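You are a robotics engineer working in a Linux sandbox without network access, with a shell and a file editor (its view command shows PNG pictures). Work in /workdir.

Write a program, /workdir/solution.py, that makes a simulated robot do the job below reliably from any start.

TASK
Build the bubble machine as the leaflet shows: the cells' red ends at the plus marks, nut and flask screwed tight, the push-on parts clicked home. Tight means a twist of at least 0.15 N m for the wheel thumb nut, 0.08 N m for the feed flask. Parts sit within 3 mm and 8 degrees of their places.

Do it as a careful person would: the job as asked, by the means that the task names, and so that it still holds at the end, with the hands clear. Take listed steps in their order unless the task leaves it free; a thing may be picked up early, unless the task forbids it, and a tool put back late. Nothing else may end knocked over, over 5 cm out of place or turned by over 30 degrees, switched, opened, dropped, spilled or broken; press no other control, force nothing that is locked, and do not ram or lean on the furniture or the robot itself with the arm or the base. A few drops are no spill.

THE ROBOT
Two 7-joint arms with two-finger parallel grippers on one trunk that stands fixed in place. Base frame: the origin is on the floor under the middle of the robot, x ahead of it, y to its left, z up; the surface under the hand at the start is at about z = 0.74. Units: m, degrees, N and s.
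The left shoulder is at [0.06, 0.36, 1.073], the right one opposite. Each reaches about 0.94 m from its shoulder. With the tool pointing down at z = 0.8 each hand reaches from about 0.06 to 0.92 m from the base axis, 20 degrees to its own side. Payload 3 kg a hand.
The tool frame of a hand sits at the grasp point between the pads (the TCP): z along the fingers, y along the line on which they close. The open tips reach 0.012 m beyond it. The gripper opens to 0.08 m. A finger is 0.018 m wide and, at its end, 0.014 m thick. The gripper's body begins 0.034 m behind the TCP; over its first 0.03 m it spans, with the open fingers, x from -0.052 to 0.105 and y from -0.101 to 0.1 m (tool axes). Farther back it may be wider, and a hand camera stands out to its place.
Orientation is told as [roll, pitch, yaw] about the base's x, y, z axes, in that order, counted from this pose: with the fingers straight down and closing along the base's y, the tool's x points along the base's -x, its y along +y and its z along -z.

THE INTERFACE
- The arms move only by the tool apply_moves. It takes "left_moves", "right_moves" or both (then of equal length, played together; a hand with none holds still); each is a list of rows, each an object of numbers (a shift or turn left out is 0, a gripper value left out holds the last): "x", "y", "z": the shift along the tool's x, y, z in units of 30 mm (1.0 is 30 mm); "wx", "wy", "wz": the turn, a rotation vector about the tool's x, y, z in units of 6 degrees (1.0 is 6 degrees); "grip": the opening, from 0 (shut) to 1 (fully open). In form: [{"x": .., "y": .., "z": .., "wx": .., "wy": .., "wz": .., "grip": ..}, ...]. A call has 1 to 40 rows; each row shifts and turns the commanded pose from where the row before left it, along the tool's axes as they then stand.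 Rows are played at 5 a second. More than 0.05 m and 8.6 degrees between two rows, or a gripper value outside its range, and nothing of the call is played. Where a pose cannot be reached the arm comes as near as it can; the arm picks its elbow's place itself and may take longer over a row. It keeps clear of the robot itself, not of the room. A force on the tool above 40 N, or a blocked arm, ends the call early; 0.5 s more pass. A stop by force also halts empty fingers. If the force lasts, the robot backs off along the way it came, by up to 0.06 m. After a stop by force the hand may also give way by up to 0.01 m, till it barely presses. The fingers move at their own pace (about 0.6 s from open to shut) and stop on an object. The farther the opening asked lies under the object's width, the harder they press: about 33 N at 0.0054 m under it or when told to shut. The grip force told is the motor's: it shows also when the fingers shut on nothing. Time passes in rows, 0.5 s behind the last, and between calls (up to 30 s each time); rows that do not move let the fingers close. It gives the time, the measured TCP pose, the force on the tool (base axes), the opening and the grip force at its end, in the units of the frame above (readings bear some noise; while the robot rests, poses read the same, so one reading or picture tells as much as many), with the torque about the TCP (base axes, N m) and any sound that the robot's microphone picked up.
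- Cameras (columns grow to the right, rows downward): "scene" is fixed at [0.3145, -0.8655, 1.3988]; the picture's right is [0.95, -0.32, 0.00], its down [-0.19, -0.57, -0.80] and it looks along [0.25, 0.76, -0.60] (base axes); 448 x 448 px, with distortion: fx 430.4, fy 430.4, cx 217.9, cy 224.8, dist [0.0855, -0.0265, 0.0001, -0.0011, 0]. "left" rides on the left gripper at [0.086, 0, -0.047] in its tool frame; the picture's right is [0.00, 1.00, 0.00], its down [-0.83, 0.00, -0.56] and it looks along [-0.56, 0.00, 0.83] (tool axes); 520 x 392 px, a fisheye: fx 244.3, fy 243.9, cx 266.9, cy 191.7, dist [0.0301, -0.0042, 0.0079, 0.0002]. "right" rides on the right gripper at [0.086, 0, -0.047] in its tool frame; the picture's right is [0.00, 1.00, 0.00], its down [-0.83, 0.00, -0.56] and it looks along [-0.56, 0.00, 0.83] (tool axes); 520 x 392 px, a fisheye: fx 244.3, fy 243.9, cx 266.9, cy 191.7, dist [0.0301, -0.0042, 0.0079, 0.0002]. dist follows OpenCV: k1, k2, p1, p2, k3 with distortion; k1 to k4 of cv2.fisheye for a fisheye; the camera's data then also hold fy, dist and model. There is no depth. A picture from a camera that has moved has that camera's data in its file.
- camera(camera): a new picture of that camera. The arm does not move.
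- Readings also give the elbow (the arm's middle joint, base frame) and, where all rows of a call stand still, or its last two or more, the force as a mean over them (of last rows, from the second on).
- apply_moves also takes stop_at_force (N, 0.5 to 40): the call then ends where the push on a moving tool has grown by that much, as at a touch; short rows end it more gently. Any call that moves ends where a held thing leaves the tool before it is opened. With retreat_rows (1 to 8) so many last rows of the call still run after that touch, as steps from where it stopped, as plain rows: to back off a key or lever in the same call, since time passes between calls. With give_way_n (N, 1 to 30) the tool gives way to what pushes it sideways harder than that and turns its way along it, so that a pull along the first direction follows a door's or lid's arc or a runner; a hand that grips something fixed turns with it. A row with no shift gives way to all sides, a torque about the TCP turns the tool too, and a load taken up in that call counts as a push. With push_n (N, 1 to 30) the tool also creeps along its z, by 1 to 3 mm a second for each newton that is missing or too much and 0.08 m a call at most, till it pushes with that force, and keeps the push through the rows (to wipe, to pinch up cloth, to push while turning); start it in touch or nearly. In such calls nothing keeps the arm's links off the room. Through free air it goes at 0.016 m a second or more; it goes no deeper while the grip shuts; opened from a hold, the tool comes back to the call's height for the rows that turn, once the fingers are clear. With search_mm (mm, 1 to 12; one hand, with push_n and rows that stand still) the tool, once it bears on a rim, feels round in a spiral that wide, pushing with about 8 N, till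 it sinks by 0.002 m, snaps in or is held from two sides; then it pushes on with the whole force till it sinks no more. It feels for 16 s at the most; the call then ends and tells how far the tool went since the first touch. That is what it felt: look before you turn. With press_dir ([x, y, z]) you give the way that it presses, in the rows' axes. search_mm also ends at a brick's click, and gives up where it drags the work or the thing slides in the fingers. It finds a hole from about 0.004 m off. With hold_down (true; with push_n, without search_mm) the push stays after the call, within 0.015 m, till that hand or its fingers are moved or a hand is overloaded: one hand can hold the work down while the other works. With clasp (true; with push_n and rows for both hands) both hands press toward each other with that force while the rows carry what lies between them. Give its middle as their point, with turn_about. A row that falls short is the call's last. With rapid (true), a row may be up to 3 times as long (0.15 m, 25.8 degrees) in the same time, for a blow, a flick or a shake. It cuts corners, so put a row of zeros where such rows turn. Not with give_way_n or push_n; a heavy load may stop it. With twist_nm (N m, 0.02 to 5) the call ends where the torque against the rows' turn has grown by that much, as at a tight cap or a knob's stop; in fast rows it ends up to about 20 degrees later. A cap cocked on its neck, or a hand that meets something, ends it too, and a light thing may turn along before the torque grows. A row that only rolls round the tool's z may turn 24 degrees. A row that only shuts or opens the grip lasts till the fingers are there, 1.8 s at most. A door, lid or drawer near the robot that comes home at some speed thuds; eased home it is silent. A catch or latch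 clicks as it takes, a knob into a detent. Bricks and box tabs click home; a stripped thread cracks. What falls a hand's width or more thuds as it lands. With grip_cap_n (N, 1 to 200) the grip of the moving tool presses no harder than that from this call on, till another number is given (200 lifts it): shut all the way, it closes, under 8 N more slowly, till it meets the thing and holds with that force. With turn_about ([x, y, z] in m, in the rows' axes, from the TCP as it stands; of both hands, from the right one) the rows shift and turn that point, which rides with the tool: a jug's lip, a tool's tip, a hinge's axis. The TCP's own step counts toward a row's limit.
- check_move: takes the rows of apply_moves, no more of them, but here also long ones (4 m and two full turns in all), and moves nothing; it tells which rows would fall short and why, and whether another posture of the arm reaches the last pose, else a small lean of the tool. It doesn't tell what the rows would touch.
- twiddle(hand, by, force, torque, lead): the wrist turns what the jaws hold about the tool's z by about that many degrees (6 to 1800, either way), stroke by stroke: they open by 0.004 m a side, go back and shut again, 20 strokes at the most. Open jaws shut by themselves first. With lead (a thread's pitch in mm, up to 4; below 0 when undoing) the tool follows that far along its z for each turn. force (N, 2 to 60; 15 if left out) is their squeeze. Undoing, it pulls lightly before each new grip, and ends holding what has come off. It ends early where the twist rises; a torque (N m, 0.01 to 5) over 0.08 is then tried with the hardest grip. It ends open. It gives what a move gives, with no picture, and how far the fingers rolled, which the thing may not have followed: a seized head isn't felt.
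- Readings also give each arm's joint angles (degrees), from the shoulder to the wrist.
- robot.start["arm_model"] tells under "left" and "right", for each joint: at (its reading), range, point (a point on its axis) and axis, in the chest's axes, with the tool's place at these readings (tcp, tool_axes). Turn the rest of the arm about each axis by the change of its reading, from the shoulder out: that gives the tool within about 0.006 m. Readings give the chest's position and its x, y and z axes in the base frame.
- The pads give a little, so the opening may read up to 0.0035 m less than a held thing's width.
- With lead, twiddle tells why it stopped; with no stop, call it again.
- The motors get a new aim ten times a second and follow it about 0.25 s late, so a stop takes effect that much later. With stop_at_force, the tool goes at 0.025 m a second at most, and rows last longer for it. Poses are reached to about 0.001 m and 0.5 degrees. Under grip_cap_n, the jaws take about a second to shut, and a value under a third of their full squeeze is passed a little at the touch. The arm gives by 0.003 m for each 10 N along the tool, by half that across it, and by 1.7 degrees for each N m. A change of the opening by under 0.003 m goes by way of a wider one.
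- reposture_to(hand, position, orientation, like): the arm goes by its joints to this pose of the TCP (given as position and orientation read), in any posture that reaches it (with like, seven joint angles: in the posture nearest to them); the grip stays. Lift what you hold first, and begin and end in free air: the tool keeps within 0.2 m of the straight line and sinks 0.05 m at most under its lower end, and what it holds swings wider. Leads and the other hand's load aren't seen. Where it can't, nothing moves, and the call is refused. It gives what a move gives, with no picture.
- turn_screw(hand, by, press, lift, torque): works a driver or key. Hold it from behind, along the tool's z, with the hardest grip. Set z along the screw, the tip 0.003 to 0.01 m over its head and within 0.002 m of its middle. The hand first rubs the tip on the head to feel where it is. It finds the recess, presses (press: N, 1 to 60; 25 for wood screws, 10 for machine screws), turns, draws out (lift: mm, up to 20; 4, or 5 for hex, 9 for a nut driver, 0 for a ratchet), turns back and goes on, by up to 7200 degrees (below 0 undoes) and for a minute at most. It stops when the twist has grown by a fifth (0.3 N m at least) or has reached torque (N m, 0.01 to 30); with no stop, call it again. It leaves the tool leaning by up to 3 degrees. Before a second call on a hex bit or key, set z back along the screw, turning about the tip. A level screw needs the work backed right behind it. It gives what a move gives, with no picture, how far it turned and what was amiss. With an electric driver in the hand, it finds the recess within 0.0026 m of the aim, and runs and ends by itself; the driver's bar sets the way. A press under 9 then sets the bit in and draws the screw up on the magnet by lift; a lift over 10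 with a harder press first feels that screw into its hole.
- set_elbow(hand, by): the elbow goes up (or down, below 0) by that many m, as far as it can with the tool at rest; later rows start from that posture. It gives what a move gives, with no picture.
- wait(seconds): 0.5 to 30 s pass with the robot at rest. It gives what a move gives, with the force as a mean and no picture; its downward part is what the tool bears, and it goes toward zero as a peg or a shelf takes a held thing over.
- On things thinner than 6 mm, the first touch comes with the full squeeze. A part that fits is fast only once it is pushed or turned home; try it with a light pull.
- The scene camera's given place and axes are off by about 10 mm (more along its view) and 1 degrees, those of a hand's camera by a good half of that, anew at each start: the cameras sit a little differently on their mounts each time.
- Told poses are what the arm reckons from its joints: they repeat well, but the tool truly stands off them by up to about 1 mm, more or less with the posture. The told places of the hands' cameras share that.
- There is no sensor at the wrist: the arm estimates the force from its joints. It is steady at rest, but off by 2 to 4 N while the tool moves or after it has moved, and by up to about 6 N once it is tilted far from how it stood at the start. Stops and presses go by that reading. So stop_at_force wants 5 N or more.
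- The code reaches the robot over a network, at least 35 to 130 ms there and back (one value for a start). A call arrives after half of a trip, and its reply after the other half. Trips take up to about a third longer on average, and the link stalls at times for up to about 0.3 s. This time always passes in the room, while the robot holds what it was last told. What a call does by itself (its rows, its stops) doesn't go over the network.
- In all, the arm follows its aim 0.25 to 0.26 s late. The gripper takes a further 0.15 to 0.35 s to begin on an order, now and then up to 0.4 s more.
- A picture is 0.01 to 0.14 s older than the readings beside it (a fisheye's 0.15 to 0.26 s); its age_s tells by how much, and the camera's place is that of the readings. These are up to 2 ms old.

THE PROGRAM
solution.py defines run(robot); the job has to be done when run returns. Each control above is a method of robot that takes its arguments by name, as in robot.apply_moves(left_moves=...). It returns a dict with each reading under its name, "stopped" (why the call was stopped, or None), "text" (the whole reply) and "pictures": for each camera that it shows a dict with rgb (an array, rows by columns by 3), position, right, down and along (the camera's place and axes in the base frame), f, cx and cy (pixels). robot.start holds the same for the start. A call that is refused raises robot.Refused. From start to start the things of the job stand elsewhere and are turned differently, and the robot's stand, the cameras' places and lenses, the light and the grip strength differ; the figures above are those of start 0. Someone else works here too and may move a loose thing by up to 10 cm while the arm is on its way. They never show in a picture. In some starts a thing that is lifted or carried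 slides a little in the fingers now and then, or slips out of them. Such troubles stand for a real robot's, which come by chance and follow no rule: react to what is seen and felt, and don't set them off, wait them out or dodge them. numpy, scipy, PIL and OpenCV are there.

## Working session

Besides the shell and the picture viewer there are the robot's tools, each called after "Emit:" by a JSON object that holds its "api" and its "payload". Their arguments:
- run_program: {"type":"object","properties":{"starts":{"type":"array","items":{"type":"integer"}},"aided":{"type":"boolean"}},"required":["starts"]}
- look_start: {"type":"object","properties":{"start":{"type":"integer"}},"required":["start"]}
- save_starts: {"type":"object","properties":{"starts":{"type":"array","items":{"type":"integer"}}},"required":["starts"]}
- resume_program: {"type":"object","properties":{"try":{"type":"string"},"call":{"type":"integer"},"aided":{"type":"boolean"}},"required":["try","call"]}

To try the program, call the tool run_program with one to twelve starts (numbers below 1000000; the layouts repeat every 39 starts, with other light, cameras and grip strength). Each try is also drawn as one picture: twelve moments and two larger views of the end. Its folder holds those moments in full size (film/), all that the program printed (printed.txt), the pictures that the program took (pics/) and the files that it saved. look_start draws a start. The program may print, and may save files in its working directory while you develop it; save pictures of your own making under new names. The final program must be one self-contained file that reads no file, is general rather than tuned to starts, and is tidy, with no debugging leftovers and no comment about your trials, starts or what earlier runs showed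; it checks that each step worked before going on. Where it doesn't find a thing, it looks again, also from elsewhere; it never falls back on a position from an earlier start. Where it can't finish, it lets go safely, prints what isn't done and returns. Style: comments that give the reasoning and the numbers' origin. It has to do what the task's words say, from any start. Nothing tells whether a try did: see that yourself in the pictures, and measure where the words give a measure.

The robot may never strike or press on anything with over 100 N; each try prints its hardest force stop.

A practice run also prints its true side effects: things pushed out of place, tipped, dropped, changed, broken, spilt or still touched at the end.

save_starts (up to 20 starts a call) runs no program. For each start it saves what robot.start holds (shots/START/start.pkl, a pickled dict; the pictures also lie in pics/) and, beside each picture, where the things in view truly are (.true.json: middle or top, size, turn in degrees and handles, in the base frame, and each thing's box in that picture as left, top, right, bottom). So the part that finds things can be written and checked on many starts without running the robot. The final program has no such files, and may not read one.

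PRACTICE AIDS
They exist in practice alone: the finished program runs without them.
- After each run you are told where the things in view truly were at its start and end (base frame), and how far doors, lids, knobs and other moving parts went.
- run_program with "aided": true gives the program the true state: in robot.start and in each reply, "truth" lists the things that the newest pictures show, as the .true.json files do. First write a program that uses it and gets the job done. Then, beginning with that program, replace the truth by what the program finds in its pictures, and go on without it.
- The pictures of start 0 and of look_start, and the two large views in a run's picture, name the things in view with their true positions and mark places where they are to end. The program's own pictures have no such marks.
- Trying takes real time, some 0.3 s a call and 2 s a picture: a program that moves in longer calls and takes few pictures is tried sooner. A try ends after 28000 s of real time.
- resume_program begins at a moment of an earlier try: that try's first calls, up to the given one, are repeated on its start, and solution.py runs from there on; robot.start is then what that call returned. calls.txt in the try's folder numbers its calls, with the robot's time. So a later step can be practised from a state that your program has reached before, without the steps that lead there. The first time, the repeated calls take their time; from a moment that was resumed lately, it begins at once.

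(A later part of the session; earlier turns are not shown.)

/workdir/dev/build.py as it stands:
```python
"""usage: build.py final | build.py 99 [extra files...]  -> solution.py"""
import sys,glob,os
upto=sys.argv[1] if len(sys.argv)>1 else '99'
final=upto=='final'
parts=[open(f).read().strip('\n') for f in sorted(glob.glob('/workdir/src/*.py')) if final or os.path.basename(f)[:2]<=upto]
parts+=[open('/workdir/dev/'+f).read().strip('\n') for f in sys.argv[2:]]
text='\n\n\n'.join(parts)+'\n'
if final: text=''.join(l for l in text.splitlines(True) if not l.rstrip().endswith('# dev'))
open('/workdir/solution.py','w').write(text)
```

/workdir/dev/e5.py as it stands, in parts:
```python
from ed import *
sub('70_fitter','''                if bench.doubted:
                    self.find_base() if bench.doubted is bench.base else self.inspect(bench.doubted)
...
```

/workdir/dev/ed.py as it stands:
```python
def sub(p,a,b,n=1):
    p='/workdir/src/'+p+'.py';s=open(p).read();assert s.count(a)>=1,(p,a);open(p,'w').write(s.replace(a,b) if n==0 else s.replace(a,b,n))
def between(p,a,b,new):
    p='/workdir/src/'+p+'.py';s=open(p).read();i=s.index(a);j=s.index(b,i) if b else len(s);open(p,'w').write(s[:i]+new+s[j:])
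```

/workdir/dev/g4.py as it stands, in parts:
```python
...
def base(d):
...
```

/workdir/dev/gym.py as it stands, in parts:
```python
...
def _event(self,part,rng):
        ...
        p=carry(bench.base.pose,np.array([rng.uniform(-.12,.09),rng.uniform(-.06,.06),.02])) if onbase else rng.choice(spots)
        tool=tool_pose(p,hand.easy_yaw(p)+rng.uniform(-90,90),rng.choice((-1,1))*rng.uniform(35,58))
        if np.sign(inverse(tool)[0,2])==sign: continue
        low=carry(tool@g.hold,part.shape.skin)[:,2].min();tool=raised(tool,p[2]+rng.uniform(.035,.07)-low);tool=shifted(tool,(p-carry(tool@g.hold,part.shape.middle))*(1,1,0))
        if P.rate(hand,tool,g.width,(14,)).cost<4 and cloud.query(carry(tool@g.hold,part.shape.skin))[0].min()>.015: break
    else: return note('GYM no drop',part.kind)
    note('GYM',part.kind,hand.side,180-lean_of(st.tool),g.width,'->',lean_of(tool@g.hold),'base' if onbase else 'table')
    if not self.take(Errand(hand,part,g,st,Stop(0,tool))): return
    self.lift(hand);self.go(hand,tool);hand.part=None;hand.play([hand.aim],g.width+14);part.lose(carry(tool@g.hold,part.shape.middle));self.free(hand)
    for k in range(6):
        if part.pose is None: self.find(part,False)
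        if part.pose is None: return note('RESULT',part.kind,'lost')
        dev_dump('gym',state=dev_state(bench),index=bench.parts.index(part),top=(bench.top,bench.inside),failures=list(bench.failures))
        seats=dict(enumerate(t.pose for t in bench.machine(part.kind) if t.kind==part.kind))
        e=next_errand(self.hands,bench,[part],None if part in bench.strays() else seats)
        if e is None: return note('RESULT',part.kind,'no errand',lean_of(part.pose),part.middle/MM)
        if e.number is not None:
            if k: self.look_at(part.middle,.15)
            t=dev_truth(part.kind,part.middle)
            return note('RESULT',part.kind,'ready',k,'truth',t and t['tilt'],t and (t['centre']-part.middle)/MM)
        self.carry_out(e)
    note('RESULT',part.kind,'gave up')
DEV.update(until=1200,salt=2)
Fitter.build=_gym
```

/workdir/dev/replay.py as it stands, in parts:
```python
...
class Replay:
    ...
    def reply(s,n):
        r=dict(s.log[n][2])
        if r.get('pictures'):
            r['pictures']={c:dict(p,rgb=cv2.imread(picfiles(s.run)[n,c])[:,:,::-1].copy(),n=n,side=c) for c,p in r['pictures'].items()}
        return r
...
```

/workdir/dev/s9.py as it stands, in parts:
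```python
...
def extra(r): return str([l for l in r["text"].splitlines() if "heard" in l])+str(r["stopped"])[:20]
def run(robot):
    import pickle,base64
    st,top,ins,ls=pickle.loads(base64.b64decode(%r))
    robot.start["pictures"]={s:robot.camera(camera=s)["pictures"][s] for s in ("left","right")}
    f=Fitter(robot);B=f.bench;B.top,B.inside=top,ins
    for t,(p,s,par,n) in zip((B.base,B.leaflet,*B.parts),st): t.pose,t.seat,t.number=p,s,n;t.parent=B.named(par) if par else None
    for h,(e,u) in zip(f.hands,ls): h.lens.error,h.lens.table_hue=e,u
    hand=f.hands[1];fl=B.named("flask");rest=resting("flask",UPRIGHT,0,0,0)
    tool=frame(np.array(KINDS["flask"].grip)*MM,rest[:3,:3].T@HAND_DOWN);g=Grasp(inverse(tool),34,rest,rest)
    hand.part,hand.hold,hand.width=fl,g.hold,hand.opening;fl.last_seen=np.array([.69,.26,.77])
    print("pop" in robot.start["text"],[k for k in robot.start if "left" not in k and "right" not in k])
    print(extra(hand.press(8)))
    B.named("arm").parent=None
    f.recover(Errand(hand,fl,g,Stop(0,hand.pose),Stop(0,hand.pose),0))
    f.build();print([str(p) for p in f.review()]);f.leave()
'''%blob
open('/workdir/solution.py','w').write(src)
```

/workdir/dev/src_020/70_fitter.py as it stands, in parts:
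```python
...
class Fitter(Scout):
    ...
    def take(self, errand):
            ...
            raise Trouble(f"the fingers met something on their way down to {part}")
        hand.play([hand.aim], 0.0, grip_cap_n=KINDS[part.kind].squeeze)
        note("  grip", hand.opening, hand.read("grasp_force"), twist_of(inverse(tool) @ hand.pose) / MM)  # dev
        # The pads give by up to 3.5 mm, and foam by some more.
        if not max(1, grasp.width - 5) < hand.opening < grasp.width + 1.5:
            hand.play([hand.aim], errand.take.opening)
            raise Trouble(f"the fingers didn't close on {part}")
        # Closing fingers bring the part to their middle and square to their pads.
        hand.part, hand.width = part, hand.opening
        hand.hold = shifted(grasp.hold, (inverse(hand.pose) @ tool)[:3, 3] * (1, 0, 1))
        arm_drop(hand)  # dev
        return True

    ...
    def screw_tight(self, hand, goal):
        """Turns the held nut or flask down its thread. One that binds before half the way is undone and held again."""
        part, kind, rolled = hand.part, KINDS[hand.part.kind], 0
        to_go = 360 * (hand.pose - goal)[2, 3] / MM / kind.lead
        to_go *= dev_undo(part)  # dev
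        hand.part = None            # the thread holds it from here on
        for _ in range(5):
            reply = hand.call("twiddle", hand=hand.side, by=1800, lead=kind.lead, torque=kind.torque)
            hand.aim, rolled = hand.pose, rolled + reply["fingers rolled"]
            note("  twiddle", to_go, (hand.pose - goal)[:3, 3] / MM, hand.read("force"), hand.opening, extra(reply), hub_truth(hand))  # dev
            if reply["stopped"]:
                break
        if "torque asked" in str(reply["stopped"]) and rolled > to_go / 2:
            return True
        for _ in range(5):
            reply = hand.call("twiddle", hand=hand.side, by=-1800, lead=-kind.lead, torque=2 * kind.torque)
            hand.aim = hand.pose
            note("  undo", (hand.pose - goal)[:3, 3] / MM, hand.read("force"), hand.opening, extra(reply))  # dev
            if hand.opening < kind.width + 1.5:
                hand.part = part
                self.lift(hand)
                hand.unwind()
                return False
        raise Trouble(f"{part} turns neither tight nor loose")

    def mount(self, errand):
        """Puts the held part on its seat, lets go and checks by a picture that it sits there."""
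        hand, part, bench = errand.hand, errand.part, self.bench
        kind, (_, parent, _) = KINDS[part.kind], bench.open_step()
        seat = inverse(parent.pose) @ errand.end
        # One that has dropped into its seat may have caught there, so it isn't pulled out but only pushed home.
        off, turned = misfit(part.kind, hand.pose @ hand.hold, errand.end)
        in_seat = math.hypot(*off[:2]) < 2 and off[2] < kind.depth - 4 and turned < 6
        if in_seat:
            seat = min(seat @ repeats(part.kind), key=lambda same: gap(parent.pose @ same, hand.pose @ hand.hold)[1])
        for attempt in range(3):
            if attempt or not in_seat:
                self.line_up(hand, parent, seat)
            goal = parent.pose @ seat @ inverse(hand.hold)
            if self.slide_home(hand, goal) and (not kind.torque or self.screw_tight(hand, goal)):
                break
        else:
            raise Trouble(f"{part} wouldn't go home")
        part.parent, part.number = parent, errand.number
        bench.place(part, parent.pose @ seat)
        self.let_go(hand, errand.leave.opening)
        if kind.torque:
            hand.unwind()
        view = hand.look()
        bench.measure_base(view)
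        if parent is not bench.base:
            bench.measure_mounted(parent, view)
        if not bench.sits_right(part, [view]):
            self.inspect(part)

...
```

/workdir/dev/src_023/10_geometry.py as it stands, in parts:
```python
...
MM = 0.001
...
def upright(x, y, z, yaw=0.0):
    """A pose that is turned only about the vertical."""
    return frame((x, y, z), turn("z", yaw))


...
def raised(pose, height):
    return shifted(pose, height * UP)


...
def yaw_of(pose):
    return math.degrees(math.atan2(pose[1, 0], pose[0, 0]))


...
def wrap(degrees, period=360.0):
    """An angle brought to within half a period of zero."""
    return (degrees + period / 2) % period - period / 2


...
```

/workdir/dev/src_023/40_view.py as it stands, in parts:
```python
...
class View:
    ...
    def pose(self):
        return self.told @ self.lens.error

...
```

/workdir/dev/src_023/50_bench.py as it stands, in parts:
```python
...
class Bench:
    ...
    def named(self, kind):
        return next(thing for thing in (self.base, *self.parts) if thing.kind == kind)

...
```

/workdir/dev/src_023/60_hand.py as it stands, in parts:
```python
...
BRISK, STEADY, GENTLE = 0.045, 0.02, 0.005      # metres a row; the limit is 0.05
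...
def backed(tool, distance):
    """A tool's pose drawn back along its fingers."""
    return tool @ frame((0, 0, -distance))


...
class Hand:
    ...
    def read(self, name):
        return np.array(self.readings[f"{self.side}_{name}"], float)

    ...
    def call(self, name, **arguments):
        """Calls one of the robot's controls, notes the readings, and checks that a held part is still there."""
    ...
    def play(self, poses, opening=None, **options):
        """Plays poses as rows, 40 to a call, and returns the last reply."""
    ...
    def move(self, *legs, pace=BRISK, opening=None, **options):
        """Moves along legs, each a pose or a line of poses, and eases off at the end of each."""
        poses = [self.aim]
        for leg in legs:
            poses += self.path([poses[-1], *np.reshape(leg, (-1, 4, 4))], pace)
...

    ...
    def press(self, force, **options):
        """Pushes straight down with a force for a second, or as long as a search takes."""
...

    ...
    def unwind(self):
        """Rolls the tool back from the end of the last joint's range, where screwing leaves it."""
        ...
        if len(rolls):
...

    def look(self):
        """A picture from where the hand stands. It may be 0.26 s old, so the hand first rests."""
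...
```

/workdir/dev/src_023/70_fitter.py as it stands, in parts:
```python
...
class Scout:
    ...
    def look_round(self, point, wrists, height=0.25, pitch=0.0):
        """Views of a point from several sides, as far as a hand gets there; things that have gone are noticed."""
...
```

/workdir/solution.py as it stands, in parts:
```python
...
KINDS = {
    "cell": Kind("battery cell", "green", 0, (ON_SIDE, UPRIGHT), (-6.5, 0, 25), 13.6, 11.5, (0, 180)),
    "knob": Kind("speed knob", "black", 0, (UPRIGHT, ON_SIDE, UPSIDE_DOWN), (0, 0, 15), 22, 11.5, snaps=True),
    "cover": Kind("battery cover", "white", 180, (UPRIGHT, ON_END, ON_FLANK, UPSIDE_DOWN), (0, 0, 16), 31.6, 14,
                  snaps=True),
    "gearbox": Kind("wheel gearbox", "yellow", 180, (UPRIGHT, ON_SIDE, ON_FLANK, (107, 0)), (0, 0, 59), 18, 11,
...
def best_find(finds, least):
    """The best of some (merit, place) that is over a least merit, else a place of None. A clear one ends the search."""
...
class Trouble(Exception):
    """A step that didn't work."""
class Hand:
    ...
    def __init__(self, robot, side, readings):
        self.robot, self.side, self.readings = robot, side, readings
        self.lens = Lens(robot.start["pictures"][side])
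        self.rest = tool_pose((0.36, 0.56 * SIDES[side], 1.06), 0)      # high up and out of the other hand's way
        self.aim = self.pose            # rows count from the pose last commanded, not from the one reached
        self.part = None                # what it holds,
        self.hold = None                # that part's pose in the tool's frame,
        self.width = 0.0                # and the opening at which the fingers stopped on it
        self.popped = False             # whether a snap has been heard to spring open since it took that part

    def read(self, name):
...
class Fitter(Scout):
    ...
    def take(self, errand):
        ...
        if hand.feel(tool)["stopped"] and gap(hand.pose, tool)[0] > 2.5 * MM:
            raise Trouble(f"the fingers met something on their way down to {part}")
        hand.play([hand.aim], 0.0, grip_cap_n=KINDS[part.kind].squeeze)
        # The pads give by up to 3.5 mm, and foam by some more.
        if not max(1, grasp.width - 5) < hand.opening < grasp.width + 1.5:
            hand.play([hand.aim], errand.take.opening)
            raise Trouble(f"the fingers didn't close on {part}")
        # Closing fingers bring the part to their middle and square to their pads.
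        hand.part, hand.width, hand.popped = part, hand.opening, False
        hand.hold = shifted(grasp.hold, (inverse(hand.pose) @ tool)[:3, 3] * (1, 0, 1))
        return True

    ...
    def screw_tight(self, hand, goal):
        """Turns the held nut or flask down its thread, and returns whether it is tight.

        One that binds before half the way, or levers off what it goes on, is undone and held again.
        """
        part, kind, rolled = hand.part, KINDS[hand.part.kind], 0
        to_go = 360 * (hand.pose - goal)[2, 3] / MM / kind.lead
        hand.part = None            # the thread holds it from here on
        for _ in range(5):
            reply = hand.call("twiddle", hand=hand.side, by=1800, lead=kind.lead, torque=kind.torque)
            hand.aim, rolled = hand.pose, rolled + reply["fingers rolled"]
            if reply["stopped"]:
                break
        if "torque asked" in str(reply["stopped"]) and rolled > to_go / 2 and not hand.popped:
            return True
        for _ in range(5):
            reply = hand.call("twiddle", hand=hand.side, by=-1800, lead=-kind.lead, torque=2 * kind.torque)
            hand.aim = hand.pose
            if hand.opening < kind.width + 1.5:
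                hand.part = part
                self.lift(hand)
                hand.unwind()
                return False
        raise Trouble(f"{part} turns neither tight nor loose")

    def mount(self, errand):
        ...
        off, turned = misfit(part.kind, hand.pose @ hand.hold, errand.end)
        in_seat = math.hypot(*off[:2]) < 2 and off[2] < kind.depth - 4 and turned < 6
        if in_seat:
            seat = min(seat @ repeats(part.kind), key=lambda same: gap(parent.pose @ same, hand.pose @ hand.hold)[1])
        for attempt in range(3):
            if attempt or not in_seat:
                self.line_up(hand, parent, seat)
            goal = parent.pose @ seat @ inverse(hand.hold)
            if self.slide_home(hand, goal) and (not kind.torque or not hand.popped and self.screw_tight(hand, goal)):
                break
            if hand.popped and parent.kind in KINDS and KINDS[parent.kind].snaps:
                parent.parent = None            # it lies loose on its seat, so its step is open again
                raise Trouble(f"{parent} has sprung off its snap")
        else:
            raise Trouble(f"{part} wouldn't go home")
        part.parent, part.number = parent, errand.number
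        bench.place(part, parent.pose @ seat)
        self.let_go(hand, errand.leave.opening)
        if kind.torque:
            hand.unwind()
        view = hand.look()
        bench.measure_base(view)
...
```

```bash
cd /workdir; cat src/60_hand.py | sed -n 150,260p; grep -n "def locate" -A48 src/50_bench.py; grep -n '"arm"\|"flask"' src/37_kinds.py
```

```text
        small = np.array([gap(a, b)[1] < 12 for a, b in itertools.pairwise(line)])
        changes[small, 3] = wrap(changes[small, 3])
        values[1:] = values[0] + np.cumsum(changes, axis=0)
        angles = abs(changes[:, 3]) + np.degrees(np.linalg.norm(changes[:, 4:], axis=1))
        marks = np.r_[0, np.cumsum(np.maximum(np.linalg.norm(changes[:, :3], axis=1) / pace, angles / spin))]
        count = max(1, math.ceil(marks[-1]))
        steps = np.ones(count) if count < 3 or not ease else np.r_[0.5, np.ones(count - 1), 0.6, 0.25]
        times = np.cumsum(steps) / steps.sum() * marks[-1]
        rows = np.transpose([np.interp(times, marks, column) for column in values.T])
        return [frame(v[:3], Rotation.from_rotvec(v[4:]).as_matrix() @ turn("z", v[3]) @ HAND_DOWN) for v in rows]

    def call(self, name, **arguments):
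        """Calls one of the robot's controls, notes the readings, and checks that a held part is still there."""
        before = self.pose[:3, 3]
        reply = getattr(self.robot, name)(**arguments)
        self.readings.update(reply)
        self.popped |= "pop" in reply["text"]
        if self.part and (self.opening < 0.7 * self.width or "left the tool" in reply["text"]):
            part, self.part, back = self.part, None, before - self.pose[:3, 3]
            # The fingers take a moment to shut and the arm to stop, so it fell a little way back.
            part.lose(self.pose[:3, 3] + unit(back) * min(0.1, np.linalg.norm(back)))
            raise Trouble(f"{part} slipped out of the fingers")
        return reply

    def play(self, poses, opening=None, **options):
        """Plays poses as rows, 40 to a call, and returns the last reply."""
        scale = np.repeat([ROW_SHIFT, math.radians(ROW_TURN)], 3)
        for first in range(0, len(poses), 40):
            batch = poses[first:first + 40]
            rows = [dict(zip(("x", "y", "z", "wx", "wy", "wz"), map(float, twist_of(inverse(a) @ b) / scale)))
                    for a, b in zip([self.aim, *batch], batch)]
            if opening is not None:
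                rows[0]["grip"] = float(np.clip(opening / FULL_OPENING, 0, 1))
            reply = self.call("apply_moves", **{self.side + "_moves": rows}, **options)
            off, turned = gap(batch[-1], self.pose)
            # The arm lands within 0.3 mm of its aim, so half of a small miss is taken for an error in the aim.
            share = 1.0 if reply["stopped"] or "push_n" in options or off > MM or turned > 1 else 0.5
            self.aim = batch[-1] @ nudge(share * twist_of(inverse(batch[-1]) @ self.pose))
            if reply["stopped"] or off > 0.01:
                break
        return reply

    def move(self, *legs, pace=BRISK, opening=None, **options):
        """Moves along legs, each a pose or a line of poses, and eases off at the end of each."""
        poses = [self.aim]
        for leg in legs:
            poses += self.path([poses[-1], *np.reshape(leg, (-1, 4, 4))], pace)
        return self.play(poses[1:], opening, **options)

    def feel(self, goal, pace=GENTLE):
        """Moves slowly toward a pose till it touches something."""
        return self.move(goal, pace=pace, stop_at_force=TOUCH)

    def press(self, force, **options):
        """Pushes straight down with a force for a second, or as long as a search takes."""
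        way = [float(value) for value in -self.aim[2, :3]]
        return self.play([self.aim] * 5, push_n=force, press_dir=way, **options)

    def raise_elbow(self):
        """The elbow sags sideways over many moves, which uses up the last joint's range; this puts it back on top."""
        shoulder = SHOULDERS[self.side]
        aside = np.cross(unit((carry(self.pose, LAST_JOINT) - shoulder) * (1, 1, 0)), self.read("elbow") - shoulder)[2]
        if abs(aside) > 0.09:
            before = self.pose  # dev
            self.call("set_elbow", hand=self.side, by=0.3)
            self.aim = self.pose
            note("  elbow", self.side, aside, np.cross(unit((carry(self.pose, LAST_JOINT) - shoulder) * (1, 1, 0)), self.read("elbow") - shoulder)[2], gap(before, self.pose)[0] / MM)  # dev

    def awry(self):
        """By how many degrees a joint has wound away from the posture with the elbow on top."""
        return abs(self.read("joint angles") - self.posture(self.pose)[0]).max()

    def untangle(self):
        """Takes the arm up to its rest, as far as it gets, and there by its joints to the usual posture."""
        self.move(self.within_reach(raised(self.aim, max(0, self.rest[2, 3] - self.aim[2, 3]))), self.rest)
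        note("  UNTANGLE", self.side, self.read("joint angles"), self.pose[:3, 3] / MM)  # dev
        with contextlib.suppress(self.robot.Refused):
            self.call("reposture_to", hand=self.side, position=self.rest[:3, 3].tolist(), orientation=[0, 0, 0],
                      like=self.posture(self.rest)[0].tolist())
        self.aim = self.pose
        note("    now", self.read("joint angles"), self.pose[:3, 3] / MM)  # dev

    def unwind(self):
        """Rolls the tool back from the end of the last joint's range, where screwing leaves it."""
        wound = SIDES[self.side] * (self.read("joint angles")[6] + 45)
        rolls = np.arange(8, abs(wound) - 70, 8)
        if len(rolls):
            self.play([self.aim @ upright(0, 0, 0, math.copysign(roll, wound)) for roll in rolls])

    def look(self):
        """A picture from where the hand stands. It may be 0.26 s old, so the hand first rests."""
        self.call("wait", seconds=0.5)
        picture = self.robot.camera(camera=self.side)["pictures"][self.side]
        return View(picture, self.lens, self.pose, self.opening * MM)
216:    def locate(self, thing, views, near, tried):
217-        """The likeliest point for a missing thing, within 0.3 m of one or anywhere, but for those tried; or None."""
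218-        area = () if near is None else (near[:2], 0.3)
219-        finds = self.finds_on_table(thing, views, self.charts(views, *area), KINDS[thing.kind].rests)
220-        if near is not None:
221-            finds = itertools.chain(finds, self.finds_on_seats(thing, views, near, 0.1),
222-                                    self.finds_on_top(thing, views, near))
223-        spots = ((merit, carry(pose, thing.shape.middle)) for merit, pose in finds)
224-        merit, spot = best_find(((merit, spot) for merit, spot in spots
225-                                 if all(np.linalg.norm(spot - old) > 0.015 for old in tried)), 0.25)
226-        note("  locate", thing.kind, merit, *(() if spot is None else (spot / MM,)))  # dev
227-        return spot
228-
229-    def identify(self, thing, views, spot):
230-        """Works out from close views how a thing lies at a spot: on the table, in a seat or on other things."""
231-        others, kind = self.bodies([thing]), thing.kind
232-        starts = [[way] for pose in Traces(views, thing.shape, others).poses(spot, 4)
233-                  for way in (pose, end_over_end(kind, pose))]
234-        if spot[2] < TABLE_Z + thing.shape.radius + 0.01:
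235-            starts += [resting_poses(kind, [way], *spot[:2]) for way in KINDS[kind].rests]
236-        finds = [*(self.measure(thing, views, poses, 8 * MM, may_lean=True) for poses in starts),
237-                 *self.finds_on_plate(thing, views, spot), *self.finds_on_seats(thing, views, spot, 0.025)]
238-        # Many parts have the same outline either way up, and views from above tell little of the height. So the best
239-        # find is tried again both ways and higher up, and then the inner edges decide.
240-        best = max(finds, key=lambda find: find[0])[1]
241-        finds += [self.measure(thing, views, [raised(way, rise * MM)], 4 * MM, may_lean=True)
242-                  for way in (best, end_over_end(kind, best)) for rise in (0, 3, 6)]
243-        dev_finds(self, thing, views, spot, finds)  # dev
244-        # Finds have been set level, so they first get back any slight lean.
245-        poses = [fit(views, thing.shape, pose, ALL_SIX, others, (3, 2, 2), doubt=(0.01, 0.2))[0]
246-                 for merit, pose in finds if merit > SURE]
247-        if poses:
248-            thing.pose = settled(kind, max(poses, key=lambda pose: evidence(views, thing.shape, pose, others)))
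249-
250-    def measure_neighbours(self, thing, views):
251-        """Measures the loose things round one that has been found again, since it may have pushed them."""
252-        for other in self.things([thing]):
253-            if other.loose and np.linalg.norm(other.middle - thing.middle) < 0.06 + other.shape.radius:
254-                about = frame(other.middle)
255-                turns = [about @ upright(0, 0, 0, yaw) @ inverse(about) @ other.pose for yaw in range(-36, 37, 12)]
256-                merit, pose = self.measure(other, views, turns, 0.015, may_lean=other in self.strays())
257-                note("  neighbour", other.kind, merit, misfit(other.kind, pose, other.pose))  # dev
258-                if merit > SURE:
259-                    other.pose = pose
260-
261-    def notice(self, view, load=()):
262-        """Gives up the places of loose things where a view shows bare table, and returns those things."""
263-        gone = []
264-        for thing in self.things():
40:    "arm": Kind("feed arm", "grey", 360, (UPRIGHT, ON_END, (90, 96), (90, -96), UPSIDE_DOWN), (0, 0, 14.5), 17.8, 12,
42:    "flask": Kind("feed flask", "sky", 0, (UPRIGHT, ON_SIDE, UPSIDE_DOWN), (0, 0, 50), 34, 12, lead=3, torque=0.11),
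123:            ("arm", "base", [seat(POST_AT, WHEEL_ROW, 92, 180)]),
124:            ("flask", "arm", [seat(CUP_AT, 0, 4)])]
```

```bash
cd /workdir/dev; python - <<'E'
s=open('s9.py').read()
a=s.index('    print("pop" in robot.start');b=s.index("'''%blob")
s=s[:a]+'''    hand.part=None
    for _ in range(3):
        r=hand.call("twiddle", hand=hand.side, by=1800, lead=3, torque=0.11);hand.aim=hand.pose
        print(hand.pose[:3,3],extra(r),r["fingers rolled"],hand.read("force"))
        if r["stopped"]: break
    arm=B.named("arm").pose
    d=wrap(yaw_of(arm)-math.degrees(math.atan2(hand.aim[1,1],hand.aim[0,1])),180);print("roll",d)
    hand.unwind()
    d=wrap(yaw_of(arm)-math.degrees(math.atan2(hand.aim[1,1],hand.aim[0,1])),180);print("roll",d)
    hand.move(hand.aim@upright(0,0,0,-d),pace=GENTLE)
    d=wrap(yaw_of(arm)-math.degrees(math.atan2(hand.aim[1,1],hand.aim[0,1])),180);print("roll",d)
    hand.look()
    r=hand.play([hand.aim],0.0,grip_cap_n=40);print(hand.pose[:3,3]/MM,extra(r),hand.opening,hand.read("force"))
    for force in (10,14,20):
        r=hand.press(force);print(force,hand.pose[:3,3]/MM,extra(r),hand.opening,hand.read("force"))
        if "heard" in r["text"]: break
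    r=hand.play([hand.aim],50);print(extra(r))
    hand.move(backed(hand.aim,.045),pace=STEADY);hand.look()
    f.look_round(raised(B.base.pose, 0.05)[:3, 3], (-110, 0), 0.2)
'''+s[b:]
open('s10.py','w').write(s)
E
python s10.py
```

```text
(no output)
```

Emit:
{"api": "resume_program", "payload": {"try": "020_start203", "call": 527}}

```text
start 203: the program ran to its end; ended at 1316 s after 21 calls; force stops 0; side effects: none; picture: runs/024_start203/film.png
truly, at the start (base frame, m): machine base middle [0.503, 0.029, 0.792], turned -85.0 degrees; battery cell middle [0.477, 0.36, 0.747], turned 2.0 degrees; battery cell middle [0.5, 0.388, 0.747], turned 171.0 degrees; wheel gearbox middle [0.593, 0.313, 0.785], turned -80.0 degrees; drip dish middle [0.634, 0.408, 0.753], turned -135.0 degrees; foam wick middle [0.326, 0.042, 0.766], turned -55.0 degrees; bubble wand middle [0.523, -0.187, 0.747], turned 98.0 degrees; bubble wand middle [0.388, -0.27, 0.747], turned -156.0 degrees; bubble wand middle [0.389, -0.363, 0.747], turned -102.0 degrees; bubble wand middle [0.373, -0.091, 0.747], turned 106.0 degrees; bubble wand middle [0.506, -0.286, 0.747], turned 177.0 degrees; bubble wand middle [0.703, -0.276, 0.747], turned 153.0 degrees; wheel hub middle [0.698, -0.127, 0.749], turned 101.0 degrees; battery cover middle [0.386, 0.13, 0.75], turned -88.0 degrees; speed knob middle [0.365, -0.19, 0.749], turned 45.0 degrees; fan motor middle [0.71, 0.073, 0.759], turned -118.0 degrees
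truly, at the end (base frame, m): machine base middle [0.503, 0.029, 0.792], turned -85.0 degrees; wheel gearbox middle [0.527, 0.043, 0.805], turned -85.0 degrees; drip dish middle [0.534, -0.031, 0.773], turned -143.0 degrees; foam wick middle [0.535, -0.031, 0.79], turned -87.0 degrees; bubble wand middle [0.525, 0.101, 0.829], turned 93.0 degrees; bubble wand middle [0.478, 0.012, 0.829], turned -147.0 degrees; bubble wand middle [0.476, 0.07, 0.829], turned 153.0 degrees; bubble wand middle [0.576, 0.074, 0.829], turned 33.0 degrees; bubble wand middle [0.529, -0.015, 0.829], turned -88.0 degrees; bubble wand middle [0.579, 0.016, 0.829], turned -28.0 degrees; wheel hub middle [0.527, 0.043, 0.827], turned 152.0 degrees; battery cover middle [0.459, 0.037, 0.77], turned -85.0 degrees; speed knob middle [0.451, 0.134, 0.769], turned 47.0 degrees; fan middle [0.521, 0.117, 0.798], turned -157.0 degrees; air duct middle [0.521, 0.117, 0.788], turned 80.0 degrees; wheel thumb nut middle [0.527, 0.043, 0.844], turned -98.0 degrees
[ 0.5352 -0.032   0.9034] []the grip shut on not 492.0 [ 0.  -0.2  0.6]
roll 28.082207180957994
roll -4.017269222127254
roll -0.05857736500490773
[534.9 -30.8 903.3] []None 0.0 [1.3 1.7 2.5]
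10 [535.6 -29.9 902.3] []None 0.0 [-1.1  6.5 10.8]
14 [535.5 -30.  902.3] []None 0.0 [-0.7  7.9 12.1]
20 [536.1 -29.2 901.7] []None 0.0 [-2.4 12.  19.4]
[]None
```

```bash
cd /workdir/dev; sed -n '525,534p' ../runs/020_start203/calls.txt | cut -c1-220; sed -i 's/^    hand.part=None$/    print(hand.pose[:3,3]);r=hand.press(8);print(hand.pose[:3,3],extra(r));hand.part=None/' s10.py; python s10.py; grep -n "hand.press(8)" ../solution.py
```

```text
525 1239.7 s camera
526 1241.4 s apply_moves
527 1243.0 s apply_moves
528 1244.6 s apply_moves
529 1285.4 s twiddle
530 1286.7 s apply_moves
531 1288.4 s apply_moves
532 1290.0 s apply_moves
533 1291.1 s wait
534 1291.3 s camera
2531:    print(hand.pose[:3,3]);r=hand.press(8);print(hand.pose[:3,3],extra(r));hand.part=None
```

View /workdir/runs/024_start203/film.png

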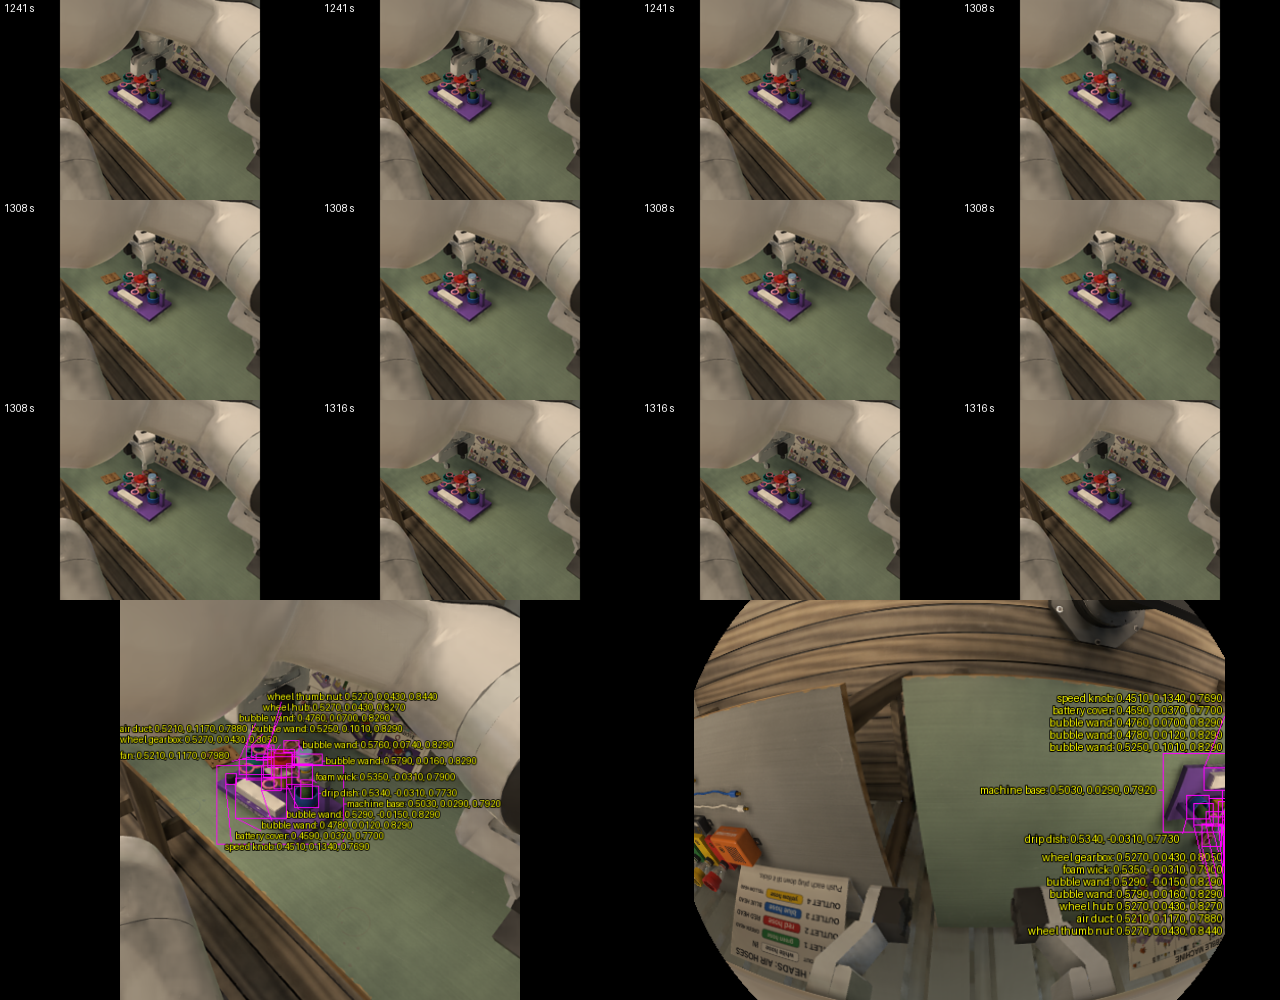

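```bash
cd /workdir; PYTHONPATH=/workdir/dev python - <<'E'
from ed import *
sub('70_fitter','hand.part, hand.width, hand.popped = part, hand.opening, False','hand.part, hand.width = part, hand.opening')
sub('70_fitter',' and rolled > to_go / 2 and not hand.popped:',' and rolled > to_go / 2:')
sub('70_fitter','(not kind.torque or not hand.popped and self.screw_tight(hand, goal))','(not kind.torque or self.screw_tight(hand, goal))')
sub('70_fitter','''            if hand.popped and parent.kind in KINDS and KINDS[parent.kind].snaps:
                parent.parent = None            # it lies loose on its seat, so its step is open again
                raise Trouble(f"{parent} has sprung off its snap")
''','')
sub('70_fitter','One that binds before half the way, or levers off what it goes on, is undone and held again.','One that binds before half the way is undone and held again.')
sub('60_hand','''        self.popped = False             # whether a snap has been heard to spring open since it took that part
''','')
sub('60_hand','''        self.popped |= "pop" in reply["text"]
''','')
sub('50_bench','''        merit, spot = best_find(((merit, spot) for merit, spot in spots
                                 if all(np.linalg.norm(spot - old) > 0.015 for old in tried)), 0.25)''','''        # Nearer than 0.2 m there is only the robot's own trunk, which is as grey as some of the parts.
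        merit, spot = best_find(((merit, spot) for merit, spot in spots
                                 if spot[0] > 0.2 and all(np.linalg.norm(spot - old) > 0.015 for old in tried)), 0.25)''')
E
python dev/build.py final; python dev/lint.py | grep -v shadows; awk 'length>120' solution.py; grep -c popped solution.py; python -c "import solution"; diff -r src dev/src_020 | grep '^[<>]' | cut -c1-150; rm -rf dev/src_023; cp -r src dev/src_025; ls runs | sed 's/.*start//' | sort -n | uniq | tr '\n' ' '
```

```text
2485 lines
0
<     "black": (-0.53, -0.64, -0.5, 1.6, 0.25),
>     "black": (-0.53, -0.64, -0.5, 1.0, 0.25),
<     "sheen": (-0.53, -0.64, -0.5, 1.6, 0.65),         # a smooth black face, which may catch a lamp
>     "sheen": (-0.53, -0.64, -0.5, 1.0, 0.65),         # a smooth black face, which may catch a lamp
<     off = hues - share[..., None] * hue
<     miss = (off ** 2).sum(axis=-1)
<     if paint in ("black", "sheen", "grey"):
<         # These turn warm or cool with the light on them, so red against blue counts only a fifth. And a face that is
<         # darker than any shadow on the table has little hue to tell.
<         miss -= 0.4 * (off[..., 0] - off[..., 2]) ** 2
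<         slack = slack + 0.4 * np.maximum(0, -PAINTS["table"][3] - brightness)
<     miss = miss / slack ** 2 + ((brightness - np.clip(brightness, level - darker, level + lighter)) / 0.15) ** 2
>     miss = ((hues - share[..., None] * hue) ** 2).sum(axis=-1) / slack ** 2
>     miss += ((brightness - np.clip(brightness, level - darker, level + lighter)) / 0.15) ** 2
<         # Nearer than 0.2 m there is only the robot's own trunk, which is as grey as some of the parts.
<                                  if spot[0] > 0.2 and all(np.linalg.norm(spot - old) > 0.015 for old in tried)), 0.25)
>                                  if all(np.linalg.norm(spot - old) > 0.015 for old in tried)), 0.25)
<     def feel(self, goal, pace=GENTLE):
>     def feel(self, goal):
<         return self.move(goal, pace=pace, stop_at_force=TOUCH)
>         return self.move(goal, pace=GENTLE, stop_at_force=TOUCH)
<         # A stop comes 0.25 s late, which at the usual pace adds up to 20 N: on the feed arm's far end that can lever it
<         # off its snap. So screwed parts come down at a quarter of that pace.
<         done = clicked(hand.feel(raised(goal, -3 * MM), GENTLE / 4 if kind.torque else GENTLE))
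>         done = clicked(hand.feel(raised(goal, -3 * MM)))
<         """Turns the held nut or flask down its thread, and returns whether it is tight.
< 
<         One that binds before half the way is undone and held again.
<         """
>         """Turns the held nut or flask down its thread. One that binds before half the way is undone and held again."""
0 1 2 3 4 5 6 7 8 9 10 11 12 13 15 16 17 19 20 22 23 24 25 26 27 33 37 42 49 53 55 56 57 60 61 68 69 72 77 78 79 80 82 83 84 85 86 87 89 90 91 93 94 96 97 98 99 100 101 102 103 104 105 106 107 108 109 110 112 132 136 137 140 141 142 143 144 145 148 149 151 152 153 154 155 156 157 165 170 177 179 180 182 197 198 199 200 201 202 203 205 206 207 
```

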